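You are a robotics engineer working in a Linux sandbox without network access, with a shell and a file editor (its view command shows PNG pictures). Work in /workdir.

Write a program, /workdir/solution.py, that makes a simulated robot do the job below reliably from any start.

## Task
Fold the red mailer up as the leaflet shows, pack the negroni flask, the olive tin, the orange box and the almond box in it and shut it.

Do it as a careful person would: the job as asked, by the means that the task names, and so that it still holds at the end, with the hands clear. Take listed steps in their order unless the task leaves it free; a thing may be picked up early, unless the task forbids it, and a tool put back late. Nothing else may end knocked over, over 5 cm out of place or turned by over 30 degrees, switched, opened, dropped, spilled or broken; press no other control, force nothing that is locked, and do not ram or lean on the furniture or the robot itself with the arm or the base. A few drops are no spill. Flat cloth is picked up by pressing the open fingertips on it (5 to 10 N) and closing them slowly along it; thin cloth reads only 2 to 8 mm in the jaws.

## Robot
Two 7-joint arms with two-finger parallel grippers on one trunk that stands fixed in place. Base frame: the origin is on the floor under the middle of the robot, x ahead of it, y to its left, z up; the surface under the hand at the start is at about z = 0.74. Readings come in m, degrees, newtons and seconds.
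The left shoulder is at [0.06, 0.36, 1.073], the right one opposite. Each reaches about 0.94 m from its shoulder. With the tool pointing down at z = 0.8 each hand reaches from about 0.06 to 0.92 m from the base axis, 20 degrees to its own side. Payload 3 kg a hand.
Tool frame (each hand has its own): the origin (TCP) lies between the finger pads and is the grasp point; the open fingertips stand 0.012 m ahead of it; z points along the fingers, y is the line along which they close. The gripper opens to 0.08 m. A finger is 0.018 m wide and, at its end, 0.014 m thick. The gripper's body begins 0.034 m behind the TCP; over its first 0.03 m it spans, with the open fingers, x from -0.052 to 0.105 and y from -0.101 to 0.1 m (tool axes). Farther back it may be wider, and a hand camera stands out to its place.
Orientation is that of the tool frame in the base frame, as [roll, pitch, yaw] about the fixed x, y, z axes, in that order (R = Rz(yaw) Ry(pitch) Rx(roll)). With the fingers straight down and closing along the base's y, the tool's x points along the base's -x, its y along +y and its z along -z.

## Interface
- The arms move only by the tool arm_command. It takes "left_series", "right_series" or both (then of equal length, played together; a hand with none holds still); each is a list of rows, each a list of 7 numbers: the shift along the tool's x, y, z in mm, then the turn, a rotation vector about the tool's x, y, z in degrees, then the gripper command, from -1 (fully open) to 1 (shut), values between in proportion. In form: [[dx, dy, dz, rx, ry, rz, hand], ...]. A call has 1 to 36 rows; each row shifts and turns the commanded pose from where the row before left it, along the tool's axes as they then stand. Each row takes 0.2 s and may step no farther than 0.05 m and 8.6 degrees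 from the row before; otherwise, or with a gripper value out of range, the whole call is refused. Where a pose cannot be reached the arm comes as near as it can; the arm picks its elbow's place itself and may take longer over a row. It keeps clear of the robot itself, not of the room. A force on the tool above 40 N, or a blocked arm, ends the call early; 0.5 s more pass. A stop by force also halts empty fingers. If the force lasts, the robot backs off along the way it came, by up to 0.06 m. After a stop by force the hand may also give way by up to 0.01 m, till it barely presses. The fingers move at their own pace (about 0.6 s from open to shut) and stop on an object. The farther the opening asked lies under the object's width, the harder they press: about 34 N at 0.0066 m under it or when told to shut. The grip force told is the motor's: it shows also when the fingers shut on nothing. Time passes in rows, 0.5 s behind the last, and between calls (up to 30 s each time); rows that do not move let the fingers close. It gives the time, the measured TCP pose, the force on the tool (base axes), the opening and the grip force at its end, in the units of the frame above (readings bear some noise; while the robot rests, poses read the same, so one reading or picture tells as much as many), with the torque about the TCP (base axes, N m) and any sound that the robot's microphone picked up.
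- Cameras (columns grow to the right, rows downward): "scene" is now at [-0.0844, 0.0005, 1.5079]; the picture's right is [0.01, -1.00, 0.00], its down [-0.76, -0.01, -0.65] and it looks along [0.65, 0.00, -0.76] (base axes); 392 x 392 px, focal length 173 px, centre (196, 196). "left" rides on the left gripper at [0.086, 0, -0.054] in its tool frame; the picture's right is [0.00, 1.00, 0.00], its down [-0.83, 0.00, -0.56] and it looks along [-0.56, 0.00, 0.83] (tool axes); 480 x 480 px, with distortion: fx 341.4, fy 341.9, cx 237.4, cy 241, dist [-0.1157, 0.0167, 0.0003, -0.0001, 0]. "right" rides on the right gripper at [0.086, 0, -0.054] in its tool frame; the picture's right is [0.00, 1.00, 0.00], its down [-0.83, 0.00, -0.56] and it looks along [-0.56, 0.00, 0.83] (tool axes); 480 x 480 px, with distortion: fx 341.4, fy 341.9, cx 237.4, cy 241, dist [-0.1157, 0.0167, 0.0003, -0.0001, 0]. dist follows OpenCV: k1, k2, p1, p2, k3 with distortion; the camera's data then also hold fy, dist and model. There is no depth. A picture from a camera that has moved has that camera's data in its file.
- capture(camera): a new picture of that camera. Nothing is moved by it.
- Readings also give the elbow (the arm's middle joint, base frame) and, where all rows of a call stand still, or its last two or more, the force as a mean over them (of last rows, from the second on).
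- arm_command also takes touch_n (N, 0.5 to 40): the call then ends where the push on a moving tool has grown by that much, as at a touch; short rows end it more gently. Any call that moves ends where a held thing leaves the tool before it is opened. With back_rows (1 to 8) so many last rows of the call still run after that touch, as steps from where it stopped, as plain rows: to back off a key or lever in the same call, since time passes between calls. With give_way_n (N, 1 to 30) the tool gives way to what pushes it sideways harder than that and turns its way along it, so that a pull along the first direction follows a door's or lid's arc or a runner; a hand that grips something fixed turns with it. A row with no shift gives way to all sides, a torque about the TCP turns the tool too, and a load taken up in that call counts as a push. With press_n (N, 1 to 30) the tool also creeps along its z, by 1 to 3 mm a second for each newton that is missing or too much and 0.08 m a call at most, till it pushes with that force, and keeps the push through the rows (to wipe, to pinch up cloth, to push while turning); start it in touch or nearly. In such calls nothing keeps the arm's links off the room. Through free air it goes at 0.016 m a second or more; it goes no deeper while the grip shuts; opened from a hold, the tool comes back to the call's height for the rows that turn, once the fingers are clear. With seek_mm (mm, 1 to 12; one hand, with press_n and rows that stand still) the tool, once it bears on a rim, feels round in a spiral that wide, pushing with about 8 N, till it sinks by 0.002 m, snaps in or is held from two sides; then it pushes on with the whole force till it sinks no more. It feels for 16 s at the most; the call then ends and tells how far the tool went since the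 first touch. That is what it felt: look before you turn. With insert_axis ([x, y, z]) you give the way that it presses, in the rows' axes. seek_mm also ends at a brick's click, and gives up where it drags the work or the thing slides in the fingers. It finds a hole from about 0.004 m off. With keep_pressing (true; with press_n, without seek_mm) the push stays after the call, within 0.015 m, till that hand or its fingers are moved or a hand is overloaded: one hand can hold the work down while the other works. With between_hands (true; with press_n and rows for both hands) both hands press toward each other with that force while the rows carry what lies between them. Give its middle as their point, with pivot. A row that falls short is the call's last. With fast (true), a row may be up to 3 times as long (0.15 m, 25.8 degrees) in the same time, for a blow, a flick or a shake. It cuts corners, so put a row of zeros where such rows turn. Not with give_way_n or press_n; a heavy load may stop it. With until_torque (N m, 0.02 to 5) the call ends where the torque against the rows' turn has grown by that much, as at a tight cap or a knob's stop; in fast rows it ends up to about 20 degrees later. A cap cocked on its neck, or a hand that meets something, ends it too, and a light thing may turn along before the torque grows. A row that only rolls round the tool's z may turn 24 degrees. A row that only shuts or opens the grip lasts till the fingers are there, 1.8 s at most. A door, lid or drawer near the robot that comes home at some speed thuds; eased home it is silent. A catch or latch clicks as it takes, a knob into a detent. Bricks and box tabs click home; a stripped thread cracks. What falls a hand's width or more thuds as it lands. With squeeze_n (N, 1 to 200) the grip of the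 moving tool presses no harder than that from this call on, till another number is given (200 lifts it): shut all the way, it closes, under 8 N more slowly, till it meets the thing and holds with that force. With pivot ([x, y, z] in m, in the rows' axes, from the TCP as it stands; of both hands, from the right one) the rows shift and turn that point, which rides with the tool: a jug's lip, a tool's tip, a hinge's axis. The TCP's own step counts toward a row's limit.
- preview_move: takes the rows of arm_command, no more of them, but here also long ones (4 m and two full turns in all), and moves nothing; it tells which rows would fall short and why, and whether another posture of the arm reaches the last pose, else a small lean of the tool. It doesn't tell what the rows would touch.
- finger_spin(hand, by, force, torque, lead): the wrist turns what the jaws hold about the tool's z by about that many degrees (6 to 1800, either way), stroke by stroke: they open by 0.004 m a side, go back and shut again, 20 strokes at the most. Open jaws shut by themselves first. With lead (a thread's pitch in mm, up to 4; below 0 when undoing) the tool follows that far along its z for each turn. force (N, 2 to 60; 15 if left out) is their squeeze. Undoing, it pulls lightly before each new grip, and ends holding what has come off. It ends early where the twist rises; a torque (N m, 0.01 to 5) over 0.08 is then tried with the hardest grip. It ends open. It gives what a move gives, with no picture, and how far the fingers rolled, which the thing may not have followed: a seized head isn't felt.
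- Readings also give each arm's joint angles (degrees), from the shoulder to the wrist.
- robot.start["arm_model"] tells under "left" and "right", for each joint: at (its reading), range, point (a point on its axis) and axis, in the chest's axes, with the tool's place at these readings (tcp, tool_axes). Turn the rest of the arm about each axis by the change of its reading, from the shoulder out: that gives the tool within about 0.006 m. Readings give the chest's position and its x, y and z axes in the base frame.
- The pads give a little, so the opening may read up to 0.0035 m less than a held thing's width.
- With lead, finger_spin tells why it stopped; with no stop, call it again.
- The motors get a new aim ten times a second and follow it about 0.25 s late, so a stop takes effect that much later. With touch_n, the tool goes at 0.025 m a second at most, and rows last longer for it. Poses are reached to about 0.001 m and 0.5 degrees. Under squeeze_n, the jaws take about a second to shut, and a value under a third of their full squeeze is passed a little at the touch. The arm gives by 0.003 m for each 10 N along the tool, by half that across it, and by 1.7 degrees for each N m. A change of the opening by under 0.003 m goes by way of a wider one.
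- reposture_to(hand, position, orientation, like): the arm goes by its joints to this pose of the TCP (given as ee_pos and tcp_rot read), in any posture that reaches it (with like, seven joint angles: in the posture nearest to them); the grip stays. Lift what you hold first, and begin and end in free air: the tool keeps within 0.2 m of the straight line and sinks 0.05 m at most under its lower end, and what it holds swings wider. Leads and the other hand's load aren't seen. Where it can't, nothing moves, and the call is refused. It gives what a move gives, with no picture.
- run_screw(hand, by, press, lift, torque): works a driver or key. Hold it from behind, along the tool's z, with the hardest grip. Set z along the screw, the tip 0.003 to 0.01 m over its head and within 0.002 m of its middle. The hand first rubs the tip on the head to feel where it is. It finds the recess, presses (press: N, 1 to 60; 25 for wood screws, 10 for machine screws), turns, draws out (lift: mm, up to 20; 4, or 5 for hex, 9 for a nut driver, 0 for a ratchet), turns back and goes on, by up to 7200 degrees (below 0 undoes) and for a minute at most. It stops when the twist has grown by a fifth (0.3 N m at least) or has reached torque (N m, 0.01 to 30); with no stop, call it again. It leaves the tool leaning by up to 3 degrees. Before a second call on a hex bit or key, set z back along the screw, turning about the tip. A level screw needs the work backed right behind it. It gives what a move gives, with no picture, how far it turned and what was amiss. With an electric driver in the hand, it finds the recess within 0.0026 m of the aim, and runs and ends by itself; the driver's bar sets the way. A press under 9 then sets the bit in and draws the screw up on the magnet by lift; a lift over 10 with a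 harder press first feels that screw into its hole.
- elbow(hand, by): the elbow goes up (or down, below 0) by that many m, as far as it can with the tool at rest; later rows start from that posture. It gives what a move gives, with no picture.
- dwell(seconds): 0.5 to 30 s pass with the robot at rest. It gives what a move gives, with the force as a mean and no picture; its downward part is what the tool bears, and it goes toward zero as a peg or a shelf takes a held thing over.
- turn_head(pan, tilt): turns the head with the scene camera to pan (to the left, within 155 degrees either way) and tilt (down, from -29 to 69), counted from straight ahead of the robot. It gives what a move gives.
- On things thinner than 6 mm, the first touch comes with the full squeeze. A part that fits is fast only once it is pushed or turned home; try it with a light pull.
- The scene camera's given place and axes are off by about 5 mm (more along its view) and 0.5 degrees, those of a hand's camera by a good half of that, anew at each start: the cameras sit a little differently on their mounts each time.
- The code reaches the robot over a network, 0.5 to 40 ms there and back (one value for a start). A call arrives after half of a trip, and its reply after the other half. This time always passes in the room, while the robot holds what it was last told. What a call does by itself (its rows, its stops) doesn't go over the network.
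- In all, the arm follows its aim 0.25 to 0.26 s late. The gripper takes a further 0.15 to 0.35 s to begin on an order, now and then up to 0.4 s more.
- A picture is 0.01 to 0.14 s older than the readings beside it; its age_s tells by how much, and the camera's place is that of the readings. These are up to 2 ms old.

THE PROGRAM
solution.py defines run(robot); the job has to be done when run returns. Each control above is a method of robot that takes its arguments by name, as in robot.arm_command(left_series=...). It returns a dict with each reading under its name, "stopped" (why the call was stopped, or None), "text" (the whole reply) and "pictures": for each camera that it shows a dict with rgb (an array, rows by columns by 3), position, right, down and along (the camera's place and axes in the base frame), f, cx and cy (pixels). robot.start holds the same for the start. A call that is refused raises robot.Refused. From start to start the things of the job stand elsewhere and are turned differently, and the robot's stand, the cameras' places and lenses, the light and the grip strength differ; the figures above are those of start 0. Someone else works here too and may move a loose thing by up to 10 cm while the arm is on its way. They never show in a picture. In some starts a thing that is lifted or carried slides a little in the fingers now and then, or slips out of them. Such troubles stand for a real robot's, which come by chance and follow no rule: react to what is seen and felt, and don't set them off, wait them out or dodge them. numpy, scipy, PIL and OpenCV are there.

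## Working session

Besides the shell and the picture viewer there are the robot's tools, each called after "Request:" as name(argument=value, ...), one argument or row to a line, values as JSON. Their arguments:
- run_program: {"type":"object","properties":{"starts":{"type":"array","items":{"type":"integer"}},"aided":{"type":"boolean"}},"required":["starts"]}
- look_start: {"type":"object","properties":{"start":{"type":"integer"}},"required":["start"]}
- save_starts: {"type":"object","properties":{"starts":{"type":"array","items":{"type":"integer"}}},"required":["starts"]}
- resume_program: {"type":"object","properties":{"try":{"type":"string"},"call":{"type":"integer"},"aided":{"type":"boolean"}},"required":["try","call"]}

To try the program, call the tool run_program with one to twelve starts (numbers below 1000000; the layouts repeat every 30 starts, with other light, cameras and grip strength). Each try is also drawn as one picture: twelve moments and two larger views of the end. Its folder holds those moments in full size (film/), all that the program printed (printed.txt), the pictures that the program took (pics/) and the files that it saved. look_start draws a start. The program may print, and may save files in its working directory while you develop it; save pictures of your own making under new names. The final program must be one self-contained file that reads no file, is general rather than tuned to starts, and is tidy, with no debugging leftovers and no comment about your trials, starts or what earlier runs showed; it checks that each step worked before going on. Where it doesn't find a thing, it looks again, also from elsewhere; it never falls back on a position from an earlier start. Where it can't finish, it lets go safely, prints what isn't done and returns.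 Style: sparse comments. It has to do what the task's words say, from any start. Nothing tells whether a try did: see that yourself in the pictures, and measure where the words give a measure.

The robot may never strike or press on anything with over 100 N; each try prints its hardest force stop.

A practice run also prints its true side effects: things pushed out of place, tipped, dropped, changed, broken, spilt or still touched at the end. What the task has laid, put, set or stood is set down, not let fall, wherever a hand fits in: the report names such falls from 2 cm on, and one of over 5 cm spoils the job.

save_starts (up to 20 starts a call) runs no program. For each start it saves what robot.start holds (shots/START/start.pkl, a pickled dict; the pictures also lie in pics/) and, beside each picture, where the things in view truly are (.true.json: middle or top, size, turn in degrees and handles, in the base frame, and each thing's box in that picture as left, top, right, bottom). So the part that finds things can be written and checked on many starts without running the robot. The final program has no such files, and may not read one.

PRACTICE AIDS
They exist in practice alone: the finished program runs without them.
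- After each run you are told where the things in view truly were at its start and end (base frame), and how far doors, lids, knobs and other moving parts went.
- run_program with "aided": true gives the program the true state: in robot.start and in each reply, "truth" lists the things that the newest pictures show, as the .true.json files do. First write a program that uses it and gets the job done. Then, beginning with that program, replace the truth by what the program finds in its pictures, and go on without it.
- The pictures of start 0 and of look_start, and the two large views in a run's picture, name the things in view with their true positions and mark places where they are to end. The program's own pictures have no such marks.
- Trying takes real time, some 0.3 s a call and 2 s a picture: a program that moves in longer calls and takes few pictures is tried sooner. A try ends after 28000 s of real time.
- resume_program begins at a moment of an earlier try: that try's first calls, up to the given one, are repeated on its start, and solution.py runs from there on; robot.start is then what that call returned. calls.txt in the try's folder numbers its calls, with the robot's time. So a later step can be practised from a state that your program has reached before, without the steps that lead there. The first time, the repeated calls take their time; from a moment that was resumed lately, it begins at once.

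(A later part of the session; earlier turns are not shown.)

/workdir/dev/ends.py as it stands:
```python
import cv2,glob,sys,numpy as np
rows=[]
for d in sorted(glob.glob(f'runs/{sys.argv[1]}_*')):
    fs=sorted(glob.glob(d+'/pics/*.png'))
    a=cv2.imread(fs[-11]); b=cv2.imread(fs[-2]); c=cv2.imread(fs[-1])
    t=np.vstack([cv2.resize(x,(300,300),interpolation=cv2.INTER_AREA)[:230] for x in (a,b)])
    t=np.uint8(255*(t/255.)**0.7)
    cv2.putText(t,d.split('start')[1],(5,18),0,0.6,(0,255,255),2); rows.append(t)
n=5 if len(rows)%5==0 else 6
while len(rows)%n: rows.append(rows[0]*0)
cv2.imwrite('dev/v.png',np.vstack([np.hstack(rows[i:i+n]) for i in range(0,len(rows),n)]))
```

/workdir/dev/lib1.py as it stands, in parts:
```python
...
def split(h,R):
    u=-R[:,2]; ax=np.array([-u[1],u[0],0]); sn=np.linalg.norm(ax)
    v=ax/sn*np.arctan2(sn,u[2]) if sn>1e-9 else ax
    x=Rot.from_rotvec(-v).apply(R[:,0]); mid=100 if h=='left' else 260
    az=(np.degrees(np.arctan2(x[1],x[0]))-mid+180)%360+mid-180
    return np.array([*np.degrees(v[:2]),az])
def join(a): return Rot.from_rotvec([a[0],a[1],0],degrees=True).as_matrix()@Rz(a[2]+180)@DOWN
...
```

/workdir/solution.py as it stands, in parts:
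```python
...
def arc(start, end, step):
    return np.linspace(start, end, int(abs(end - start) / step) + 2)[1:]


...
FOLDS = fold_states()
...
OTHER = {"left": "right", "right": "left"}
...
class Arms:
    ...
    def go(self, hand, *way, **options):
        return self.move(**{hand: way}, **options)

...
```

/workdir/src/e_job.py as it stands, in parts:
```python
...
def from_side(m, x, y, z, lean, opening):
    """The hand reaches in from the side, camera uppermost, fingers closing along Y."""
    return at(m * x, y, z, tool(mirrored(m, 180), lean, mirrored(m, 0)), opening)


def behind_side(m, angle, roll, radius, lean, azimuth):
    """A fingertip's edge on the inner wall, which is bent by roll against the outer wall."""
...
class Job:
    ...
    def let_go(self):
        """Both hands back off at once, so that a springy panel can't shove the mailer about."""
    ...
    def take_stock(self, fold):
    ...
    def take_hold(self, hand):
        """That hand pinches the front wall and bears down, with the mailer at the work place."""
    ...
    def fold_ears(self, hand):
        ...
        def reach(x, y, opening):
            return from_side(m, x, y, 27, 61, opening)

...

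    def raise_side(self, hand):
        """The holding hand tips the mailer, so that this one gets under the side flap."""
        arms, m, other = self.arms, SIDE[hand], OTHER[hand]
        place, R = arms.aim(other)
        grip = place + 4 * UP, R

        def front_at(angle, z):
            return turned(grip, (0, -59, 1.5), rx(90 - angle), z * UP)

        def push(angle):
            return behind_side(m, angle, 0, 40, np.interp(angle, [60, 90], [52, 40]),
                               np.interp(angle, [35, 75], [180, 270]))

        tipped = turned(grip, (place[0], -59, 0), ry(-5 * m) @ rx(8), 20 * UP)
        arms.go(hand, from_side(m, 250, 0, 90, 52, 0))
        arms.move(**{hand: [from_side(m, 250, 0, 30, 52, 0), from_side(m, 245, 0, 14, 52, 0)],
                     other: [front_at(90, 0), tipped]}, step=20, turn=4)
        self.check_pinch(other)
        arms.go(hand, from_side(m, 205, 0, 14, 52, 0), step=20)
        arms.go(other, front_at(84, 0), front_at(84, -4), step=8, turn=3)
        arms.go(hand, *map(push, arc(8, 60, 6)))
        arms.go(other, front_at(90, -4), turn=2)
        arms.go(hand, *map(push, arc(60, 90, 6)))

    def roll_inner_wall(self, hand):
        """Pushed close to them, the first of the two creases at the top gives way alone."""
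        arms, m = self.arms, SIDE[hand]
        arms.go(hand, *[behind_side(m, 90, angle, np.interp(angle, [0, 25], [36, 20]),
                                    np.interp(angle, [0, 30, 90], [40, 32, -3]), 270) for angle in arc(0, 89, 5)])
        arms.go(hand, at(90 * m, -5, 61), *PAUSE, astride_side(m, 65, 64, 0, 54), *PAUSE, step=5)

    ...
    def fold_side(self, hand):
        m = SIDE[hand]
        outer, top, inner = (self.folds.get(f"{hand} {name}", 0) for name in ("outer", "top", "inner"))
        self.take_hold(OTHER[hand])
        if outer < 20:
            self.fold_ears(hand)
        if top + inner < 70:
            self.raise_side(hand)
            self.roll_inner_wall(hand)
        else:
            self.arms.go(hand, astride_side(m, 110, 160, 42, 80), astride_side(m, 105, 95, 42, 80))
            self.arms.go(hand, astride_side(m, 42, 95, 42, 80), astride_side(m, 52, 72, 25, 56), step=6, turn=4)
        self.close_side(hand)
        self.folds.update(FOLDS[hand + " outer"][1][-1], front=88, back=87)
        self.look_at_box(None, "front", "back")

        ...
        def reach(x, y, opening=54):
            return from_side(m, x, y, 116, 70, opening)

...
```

```bash
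cd /workdir && d=runs/133_start305 && sed -n 195,295p $d/calls.txt | awk '{printf "%s | ", $0} END {print ""}' | cut -c1-5000; ls $d/pics/*.png | tail -24; python3 - <<'E'
import cv2,glob,numpy as np
fs=sorted(glob.glob('/workdir/runs/133_start305/pics/*.png'))[-20:]
ims=[]
for f in fs:
    t=cv2.resize(cv2.imread(f),(360,360),interpolation=cv2.INTER_AREA); t=np.uint8(255*(t/255.)**0.7)
    cv2.putText(t,f.split('/')[-1],(5,18),0,0.6,(0,255,255),2); ims.append(t)
cv2.imwrite('/workdir/dev/w.png',np.vstack([np.hstack(ims[i:i+5]) for i in range(0,20,5)]))
E
python3 dev/ends.py 133
```

```text
195 309.9 s arm_command | 196 312.5 s arm_command | 197 314.6 s arm_command | 198 316.0 s arm_command | 199 317.9 s arm_command | 200 319.9 s arm_command | 201 321.3 s arm_command | 202 322.8 s arm_command | 203 323.8 s arm_command | 204 325.1 s arm_command | 205 330.0 s arm_command | 206 330.1 s capture | 207 330.1 s capture | 208 331.9 s arm_command | 209 333.0 s arm_command | 210 334.2 s arm_command | 211 335.3 s arm_command | 212 336.4 s arm_command | 213 337.4 s arm_command | 214 339.5 s arm_command | 215 339.6 s capture | 216 344.7 s arm_command | 217 346.4 s arm_command | 218 349.4 s arm_command | 219 351.2 s arm_command | 220 353.3 s arm_command | 221 355.6 s arm_command | 222 356.6 s arm_command | 223 358.0 s arm_command | 224 360.4 s arm_command | 225 362.5 s arm_command | 226 364.3 s arm_command | 227 364.3 s capture | 228 369.2 s arm_command | 229 369.3 s capture | 230 375.6 s arm_command | 231 376.9 s arm_command | 232 378.0 s arm_command | 233 379.4 s arm_command | 234 382.6 s arm_command | 235 383.7 s arm_command | 236 386.1 s arm_command | 237 391.0 s arm_command | 238 393.0 s arm_command | 239 395.0 s arm_command | 240 395.8 s arm_command | 241 397.3 s arm_command |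 242 403.8 s arm_command | 243 405.8 s arm_command | 244 408.0 s arm_command | 245 409.9 s arm_command | 246 412.1 s arm_command | 247 413.8 s arm_command | 248 415.3 s arm_command | 249 416.7 s reposture_to | 250 419.0 s reposture_to | 251 423.3 s arm_command | 252 423.3 s capture | 253 423.4 s capture | 254 427.0 s arm_command | 255 427.0 s capture | 256 427.1 s capture | 257 436.3 s arm_command | 258 437.8 s arm_command | 259 439.1 s arm_command | 260 440.2 s arm_command | 261 442.1 s arm_command | 262 443.0 s arm_command | 263 445.7 s arm_command | 264 445.7 s capture | 265 450.9 s arm_command | 266 452.6 s arm_command | 267 454.1 s arm_command | 268 456.2 s arm_command | 269 458.5 s arm_command | 270 460.5 s arm_command | 271 462.4 s arm_command | 272 464.5 s reposture_to | 273 467.2 s reposture_to | 274 470.7 s arm_command | 275 470.7 s capture | 276 470.8 s capture | 277 474.4 s arm_command | 278 474.4 s capture | 279 474.4 s capture | 280 481.7 s arm_command | 281 482.8 s arm_command | 282 484.0 s arm_command | 283 485.1 s arm_command | 284 486.2 s arm_command | 285 487.2 s arm_command | 286 490.5 s arm_command | 287 490.5 s capture | 288 495.6 s arm_command | 289 497.4 s arm_command | 290 499.6 s arm_command | 291 502.2 s arm_command | 292 504.2 s arm_command | 293 506.3 s arm_command | 294 508.2 s arm_command | 295 510.0 s arm_command | 
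runs/133_start305/pics/118_left.png
runs/133_start305/pics/119_right.png
runs/133_start305/pics/139_left.png
runs/133_start305/pics/140_right.png
runs/133_start305/pics/183_left.png
runs/133_start305/pics/184_right.png
runs/133_start305/pics/197_right.png
runs/133_start305/pics/210_right.png
runs/133_start305/pics/213_right.png
runs/133_start305/pics/243_left.png
runs/133_start305/pics/244_right.png
runs/133_start305/pics/253_left.png
runs/133_start305/pics/266_left.png
runs/133_start305/pics/268_left.png
runs/133_start305/pics/294_left.png
runs/133_start305/pics/295_right.png
runs/133_start305/pics/297_left.png
runs/133_start305/pics/298_right.png
runs/133_start305/pics/307_left.png
runs/133_start305/pics/319_left.png
runs/133_start305/pics/320_right.png
runs/133_start305/pics/322_left.png
runs/133_start305/pics/323_right.png
runs/133_start305/pics/332_left.png
```

View /workdir/dev/w.png

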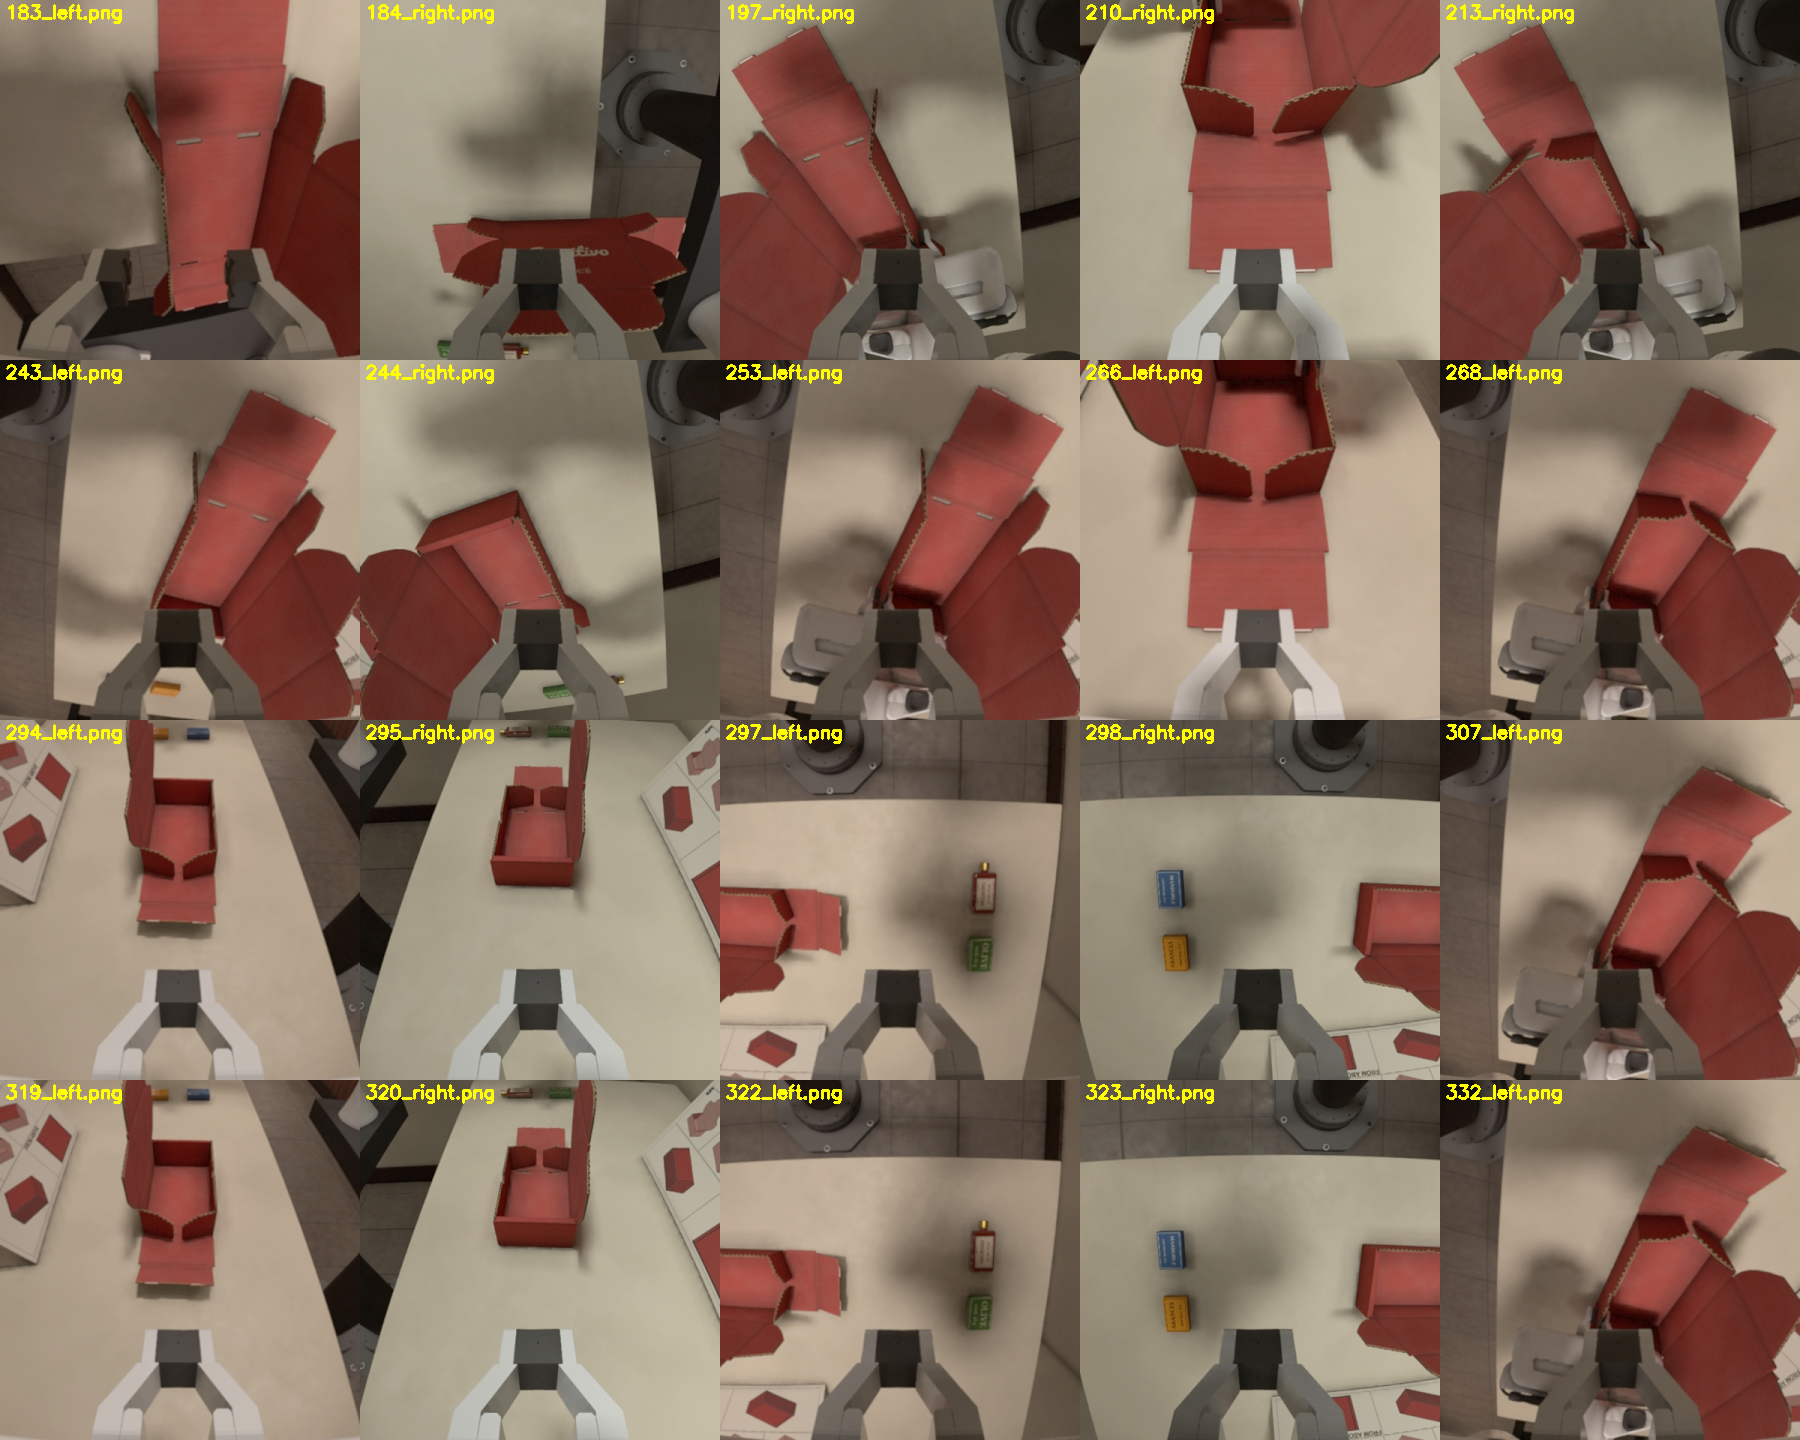

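```bash
cd /workdir && sed -n 1275,1305p solution.py; cat dev/b; ls dev | head -80 | tr '\n' ' '
```

```text
    # -------- the side walls

    def viewpoint(self, hand):
        m = SIDE[hand]
        return at(m * 135, -100, 215, tool(mirrored(m, -20), 4), 0)

    def take_hold(self, hand):
        """That hand pinches the front wall and bears down, with the mailer at the work place."""
        arms, other = self.arms, OTHER[hand]
        if hand == "left":
            self.pinch_front(hand, -65, 27, 20)
            arms.go(other, at(*to_local(self.mailer, (430, -270, 240))))
            self.carry(hand, (np.clip(WORK_X, self.edge[0] + 100, self.edge[0] + 250), -10, -90))
        else:
            arms.go(hand, at(100, -50, 100, tool(0, 20), 40))
            self.pinch_front(hand, 60, 30, 20)
        arms.shift(hand, 0, 0, -4, step=2)
        arms.go(other, at(SIDE[other] * 260, -120, 215, tool(mirrored(SIDE[other], -50))), self.viewpoint(other))
        self.locate(self.look(other), None, "back")

    def fold_ears(self, hand):
        arms, m = self.arms, SIDE[hand]

        def reach(x, y, opening):
            return from_side(m, x, y, 27, 61, opening)

        arms.go(hand, from_side(m, 230, 0, 90, 61, 80))
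        for end, astride, y, x in ((-1, -52, -4, 108), (1, 50, 12, 114)):
            arms.go(hand, reach(175, astride, 80), reach(135, astride, 80), step=30)
            arms.go(hand, reach(135, y + 24 * end, 70), reach(132, y + 10 * end, 44), reach(122, y, 26),
                    reach(x, y, 26), *PAUSE, step=8)
#!/bin/bash
# b [last step] [run step]   builds the dev solution; "b final" builds the plain one
cd /workdir; cat src/[a-e]_*.py > solution.py
[ "$1" = final ] && exit
cat dev/hook.py >> solution.py
echo "LAST=${1:-99}; SCENE=${SCENE:-1}; RESUME=None" >> solution.py
if [ -n "$2" ]; then python3 -c "
import pickle,glob,sys
s=pickle.load(open(glob.glob('runs/$2*/state.pkl')[0],'rb'))[$3]; print('resume at call',s['n'],file=sys.stderr)
print('RESUME=%r'%pickle.dumps(($3,s)).hex())" >> solution.py; fi
[ -n "$EXP" ] && cat $EXP >> solution.py
python3 -c "exec(open('solution.py').read())"
all_a.png all_b.png arm.py b e.py ends.py final_104.py final_110.py final_122.py final_125.py final_129.py final_132.py hook.py inj.py last_inj.py lg lib0.py lib1.py mk mkset.py mont.py moved.py q.py rect.py res.pkl set.pkl sides.py sum.py survey.py t.py t1.py t10.py t11.py t12.py t2.py t3.py t4.py t5.py t6.py t7.py t8.py t9.py top.py tr v.png v2.png vt.py w.png x.py x1.py x2.py x3.py x_clear.py x_crowd.py x_drop.py x_hold.py x_inj2.py x_inj3.py x_jolt.py x_print.py xd.py 
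```

```bash
cd /workdir && rm -rf src_132 && cp -r src src_132 && sed -n 108,128p solution.py && python3 - <<'E'
p='src/e_job.py'; s=open(p).read()
s=s.replace("""        arms.go(hand, from_side(m, 230, 0, 90, 61, 80))
        for end,""","""        arms.go(hand, from_side(m, 230, 0, 90, 61, 80))
        if kink:
            # From above, the hand flattens the inner wall instead of running into its edge.
            arms.go(hand, from_side(m, 130, 0, 90, 61, 80))
            arms.go(hand, reach(160, 0, 80), step=8)
        for end,""")
s=s.replace("def fold_ears(self, hand):","def fold_ears(self, hand, kink):").replace("def raise_side(self, hand):","def raise_side(self, hand, kink):")
s=s.replace("""behind_side(m, angle, 0, 40, np.interp(angle, [60, 90], [52, 40]),
                               np.interp(angle, [35, 75], [180, 270]))""","""behind_side(m, angle, kink, 24 if kink else 40, np.interp(angle + kink, [60, 90], [52, 40]),
                               np.interp(angle, [35, 75], [180, 270]))""")
s=s.replace("arms.go(hand, from_side(m, 205, 0, 14, 52, 0), step=20)","arms.go(hand, from_side(m, 185 if kink else 205, 0, 14, 52, 0), step=20)")
s=s.replace("def roll_inner_wall(self, hand):","def roll_inner_wall(self, hand, kink):").replace("""[40, 32, -3]), 270) for angle in arc(0, 89, 5)])""","""[40, 32, -3]), 270) for angle in arc(kink, 89, 5)])""")
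s=s.replace("""        self.take_hold(OTHER[hand])
        if outer < 20:
            self.fold_ears(hand)
        if top + inner < 70:
            self.raise_side(hand)
            self.roll_inner_wall(hand)""","""        kink = top + inner if top + inner > 18 else 0
        self.take_hold(OTHER[hand])
        if outer < 20:
            self.fold_ears(hand, kink)
        if kink < 70:
            self.raise_side(hand, kink)
            self.roll_inner_wall(hand, kink)""")
open(p,'w').write(s)
E
dev/b final; cat >> solution.py <<'E'


def run(robot):
    job = Job(robot)
    job.mailer = np.array([600., -20., -92.])
    job.folds = {"front": 88, "back": 87, "left front ear": 74, "left back ear": 74, **FOLDS["right outer"][1][-1]}
    job.things = {}
    job.take_stock("left outer")
    print(job.mailer, job.folds)
    try:
        job.fold_side("left")
    except Failed as e:
        print("FAILED", e)
        job.let_go()
    print(job.folds)
E
diff src_132/e_job.py src/e_job.py | grep -c '^>'
```

```text
def fold_states():
    """For each fold the angle from which it counts as made, and the states that a go at it can leave."""
    def states(names, *rows):
        return [dict(zip(names, row)) for row in rows]

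    folds = {
        "front": (82, states(("front", "left front ear", "right front ear"), (0, 0, 0), (40, 0, 0), (85, -24, -24))),
        "back": (65, states(("back", "left back ear", "right back ear"), (0, 0, 0), (40, 0, 0), (82, -12, -12))),
        "tuck": (35, states(("tuck",), (0,), (55,))),
        "lid": (85, states(("lid", "tuck"), (0, 55), (35, 60), (65, 95), (90, 90))),
    }
    folds["back"][1].append({"base": 18, "back": 18})  # tipped over onto the lid
    for hand in HANDS:
        side = [f"{hand} {name}" for name in ("front ear", "back ear", "outer", "top", "inner")]
        ears = [(front, back, 0, 0, 0) for front in (-22, 80) for back in (-10, 80)]
        folds[hand + " ears"] = (55, states(side[:2], *ears))
        walls = [(80, 80, 48, 0, 0), (82, 82, 50, 45, 65), (90, 90, 90, 81, 98)]
        folds[hand + " outer"] = (80, states(side, *ears, *walls))
    return folds
15
```

Request:
resume_program(
  try="133_start305",
  call=248,
)

```text
start 305: the program ran to its end; ended at 464 s after 26 calls; force stops 2, the hardest at 46 N; side effects: none; picture: runs/134_start305/film.png
truly, at the start (base frame, m): red mailer middle [0.53, -0.036, 0.741], turned 153.0 degrees; negroni flask middle [0.469, 0.287, 0.749], turned 148.0 degrees; red mailer inside top [0.528, -0.04, 0.743], turned 153.0 degrees; olive tin middle [0.678, 0.28, 0.749], turned 39.0 degrees; orange box middle [0.753, -0.289, 0.749], turned 155.0 degrees; almond box middle [0.47, -0.42, 0.75], turned 77.0 degrees; red mailer left lid wing middle [0.546, -0.243, 0.741], turned to 0.0 degrees (shut 90.0, open 0.0); red mailer tuck flap middle [0.412, -0.266, 0.741], turned to -0.0 degrees (shut 90.0, open 0.0); red mailer lid middle [0.45, -0.192, 0.741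], turned to -0.0 degrees (shut 90.0, open 0.0); red mailer left back ear middle [0.598, -0.169, 0.741], turned to 0.0 degrees (shut 90.0, open 0.0); red mailer back wall middle [0.49, -0.115, 0.741], turned to -0.0 degrees (shut 90.0, open 0.0); red mailer right lid wing middle [0.353, -0.143, 0.741], turned to 0.0 degrees (shut 90.0, open 0.0); red mailer left outer wall middle [0.644, -0.095, 0.741], turned to -0.0 degrees (shut 90.0, open 0.0); red mailer left wall top middle [0.673, -0.11, 0.741], turned to 0.0 degrees (shut 90.0, open 0.0); red mailer right front ear middle [0.462, 0.097, 0.741], turned to -0.0 degrees (shut 90.0, open 0.0); red mailer left inner wall middle [0.702, -0.124, 0.741], turned to 0.0 degrees (shut 90.0, open 0.0)
truly, at the end (base frame, m): red mailer middle [0.602, -0.029, 0.741], turned -95.0 degrees; negroni flask middle [0.537, 0.454, 0.749], turned -179.0 degrees; red mailer inside top [0.606, -0.029, 0.743], turned -95.0 degrees; olive tin middle [0.665, 0.457, 0.749], turned 0.0 degrees; orange box middle [0.666, -0.456, 0.749], turned -179.0 degrees; almond box middle [0.543, -0.456, 0.75], turned 0.0 degrees; red mailer tuck flap middle [0.662, -0.034, 0.941], turned to 0.7 degrees (shut 90.0, open 0.0); red mailer right lid wing middle [0.652, -0.142, 0.859], turned to 1.4 degrees (shut 90.0, open 0.0); red mailer left lid wing middle [0.672, 0.074, 0.859], turned to -1.7 degrees (shut 90.0, open 0.0); red mailer lid middle [0.662, -0.034, 0.858], turned to 0.4 degrees (shut 90.0, open 0.0); red mailer right wall top middle [0.593, -0.123, 0.801], turned to 80.2 degrees (shut 90.0, open 0.0); red mailer right front ear middle [0.56, -0.12, 0.77], turned to 89.5 degrees (shut 90.0, open 0.0); red mailer right inner wall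 middle [0.594, -0.12, 0.773], turned to 99.0 degrees (shut 90.0, open 0.0); red mailer right outer wall middle [0.593, -0.127, 0.771], turned to 89.6 degrees (shut 90.0, open 0.0); red mailer left inner wall middle [0.618, 0.158, 0.759], turned to 36.1 degrees (shut 90.0, open 0.0); red mailer front wall middle [0.542, -0.023, 0.771], turned to 89.0 degrees (shut 90.0, open 0.0)
truly, parts that move: red mailer left lid wing turns from 90 (shut) to 0 (open) degrees: 0 at the start, -16.1 to 0.4 on the way, -1.7 at the end; red mailer tuck flap turns from 90 (shut) to 0 (open) degrees: -0 at the start, -0 to 3.7 on the way, 0.7 at the end; red mailer lid turns from 90 (shut) to 0 (open) degrees: -0 at the start, -3.5 to 13.2 on the way, 0.4 at the end; red mailer left back ear turns from 90 (shut) to 0 (open) degrees: 0 at the start, -28.7 to 150.3 on the way, 73.9 at the end; red mailer back wall turns from 90 (shut) to 0 (open) degrees: -0 at the start, -0.2 to 149.2 on the way, 89 at the end; red mailer right lid wing turns from 90 (shut) to 0 (open) degrees: 0 at the start, 0 to 3.5 on the way, 1.4 at the end; red mailer left outer wall turns from 90 (shut) to 0 (open) degrees: -0 at the start, -1.4 to 12.3 on the way, -0 at the end; red mailer left wall top turns from 90 (shut) to 0 (open) degrees: 0 at the start, -1.6 to 12.2 on the way, 0.2 at the end
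[595.00038678 -12.17681368 -92.05970948] {'front': np.float64(95.50497535921538), 'back': np.float64(90.82373428048317), 'left front ear': np.float64(79.18956354306191), 'left back ear': np.float64(79.77245152119649), 'right front ear': 90, 'right back ear': 90, 'right outer': 90, 'right top': 81, 'right inner': 98, 'left outer': np.float64(1.1702330698890242), 'left top': np.float64(18.345713917555273), 'left inner': np.float64(18.445692553139374)}
FAILED stopped in row 9 (left hand): the force on the tool passed its limit at 46 N (the readings are from after the stop); the commanded pose is now the measured one
{'front': 90, 'back': np.float64(90.72453967133734), 'left front ear': np.float64(79.18956354306191), 'left back ear': np.float64(79.77245152119649), 'right front ear': 90, 'right back ear': 90, 'right outer': 90, 'right top': 81, 'right inner': 98, 'left outer': np.float64(1.1702330698890242), 'left top': np.float64(18.345713917555273), 'left inner': np.float64(18.445692553139374)}
```

```bash
cd /workdir && cp src_132/e_job.py src/e_job.py && cp dev/final_132.py solution.py && cmp solution.py runs/133_start311/solution.py && echo "solution.py = tested file" && python3 dev/ends.py 133; for d in runs/133_*; do echo -n "$d: "; python3 - "$d" <<'E'
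import sys
L=[l for l in open(sys.argv[1]+'/calls.txt')]
idx=[i for i,l in enumerate(L) if 'capture' in l]
print(' '.join(str(b-a) for a,b in zip(idx,idx[1:]) if b-a>1))
E
done; for d in runs/132_*; do echo -n "$d: "; python3 - "$d" <<'E'
import sys
L=[l for l in open(sys.argv[1]+'/calls.txt')]
idx=[i for i,l in enumerate(L) if 'capture' in l]
print(' '.join([str(b-a) for a,b in zip(idx,idx[1:]) if b-a>1][:20]))
E
done
```

```text
solution.py = tested file
runs/133_start302: 2 2 3 10 3 10 3 10 2 2 2 7 7 7 18 36 11 12 2 26 8 12 2 26 5 13 4 13 4 13 4 13 3 9 15 16 30
runs/133_start303: 2 2 3 10 3 10 3 10 3 10 2 2 2 8 7 7 19 36 11 12 2 26 8 12 2 26 5 13 4 13 4 13 4 13 3 9 15 15 26
runs/133_start304: 2 2 3 10 3 10 3 10 2 2 2 7 7 7 18 38 11 12 2 26 8 12 2 26 5 13 4 13 4 13 4 13 3 9 15 15 28
runs/133_start305: 2 2 3 9 3 10 3 10 3 10 3 10 2 2 2 7 7 17 37 11 12 2 27 8 12 2 23 2 8 11 2 8
runs/133_start306: 2 2 3 10 3 10 3 10 3 10 2 2 2 7 7 7 17 38 11 12 2 28 8 12 2 61 2 5 13 4 13 4 13 4 13 3 9 15 15 34
runs/133_start307: 2 2 3 10 3 10 3 9 2 3 7 3 10 2 7 2 2 7 7 7 7 7 7 18 37 11 12 2 26 8 12 2 26 5 10 3 2 11 13 4 13 4 13 4 13 3 9 15 15 26
runs/133_start308: 2 2 2 3 7 3 10 3 10 12 10 2 2 2 7 7 7 18 35 11 12 2 26 8 12 2 26 5 13 4 9 3 2 3 13 4 13 4 13 3 9 15 15 26
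runs/133_start309: 2 2 3 10 3 10 3 10 3 10 2 2 2 7 7 7 17 37 11 12 2 26 8 12 2 26 5 13 4 13 4 13 4 13 3 9 15 15 27
runs/133_start310: 2 2 3 10 3 10 3 10 3 10 2 2 2 7 7 7 17 38 11 12 2 26 8 12 2 26 5 13 4 13 4 13 4 13 3 9 15 15 28
runs/133_start311: 2 2 3 9 3 10 3 10 3 10 3 9 2 3 10 2 2 2 7 7 7 17 37 11 12 2 26 8 12 2 26 5 13 4 13 4 9 3 2 3 13 4 13 3 9 15 15 27
runs/132_start292: 2 2 3 10 3 10 3 10 3 10 2 2 2 7 17 37 11 12 2 26
runs/132_start293: 2 2 3 10 3 10 3 9 3 9 3 10 3 10 2 2 2 7 7 7
runs/132_start294: 2 2 3 10 3 10 3 7 3 10 2 7 2 2 7 7 18 38 11 12
runs/132_start295: 2 2 3 10 3 10 3 10 2 2 2 7 7 7 7 7 17 38 11 12
runs/132_start296: 2 2 3 10 12 2 2 11 3 10 2 7 2 2 7 7 18 37 11 12
runs/132_start297: 2 2 3 10 3 10 3 9 2 3 10 2 7 2 2 7 7 7 18 37
runs/132_start298: 2 2 3 10 3 10 3 10 3 10 2 7 2 2 7 7 18 37 11 12
runs/132_start299: 2 2 3 10 3 10 3 10 3 10 2 2 2 7 7 7 16 37 11 12
runs/132_start300: 2 2 3 10 3 10 3 2 2 11 2 2 2 7 7 7 18 37 11 12
runs/132_start301: 2 2 3 10 3 10 3 10 3 10 2 7 2 2 7 16 37 11 12 2
```

View /workdir/dev/v.png

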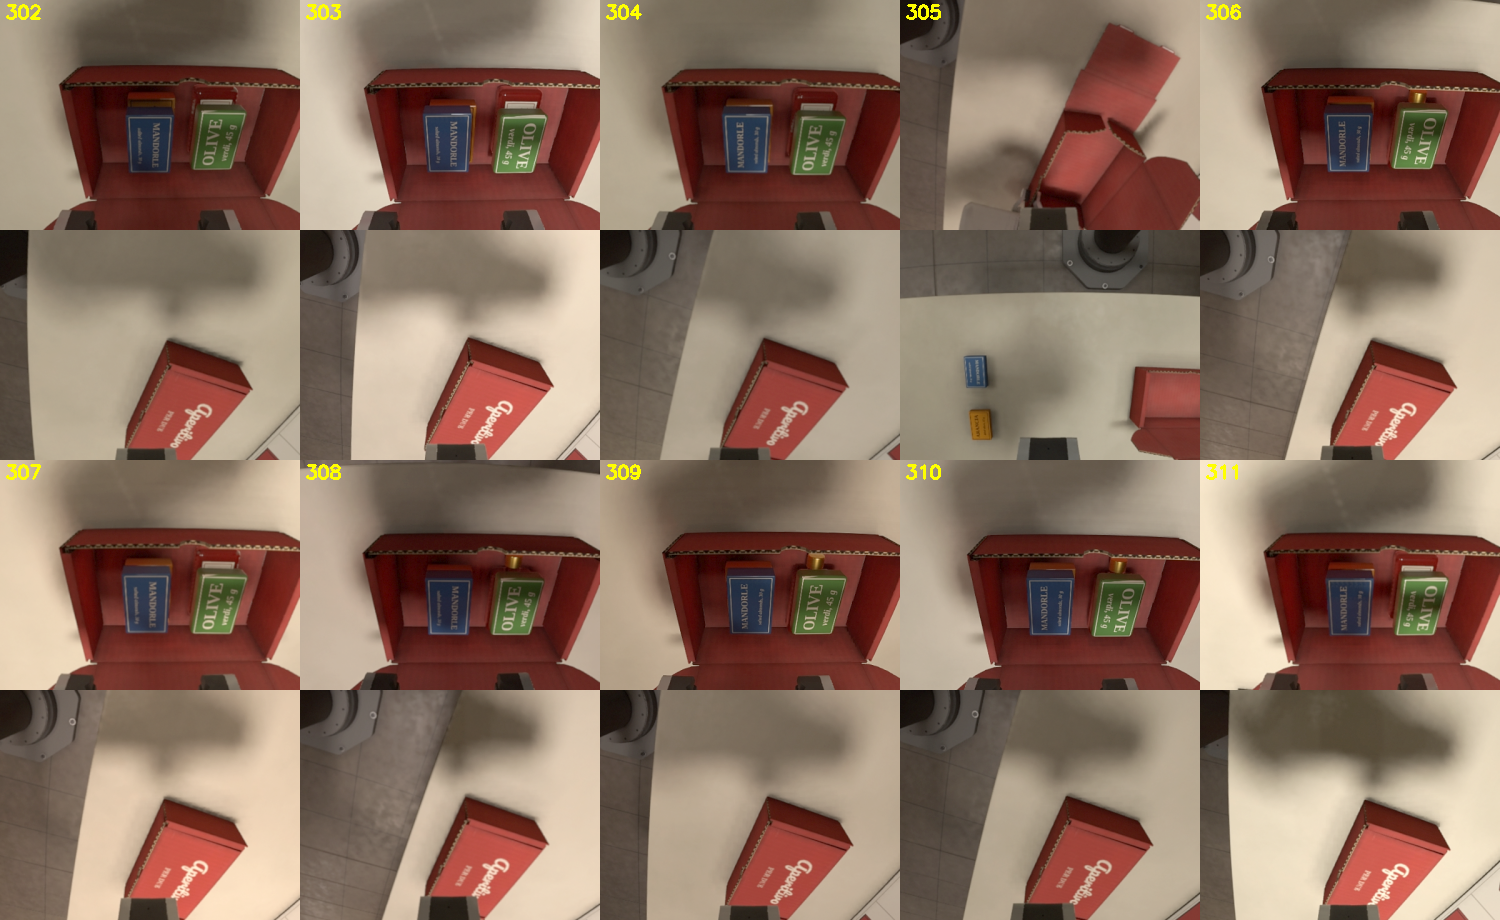

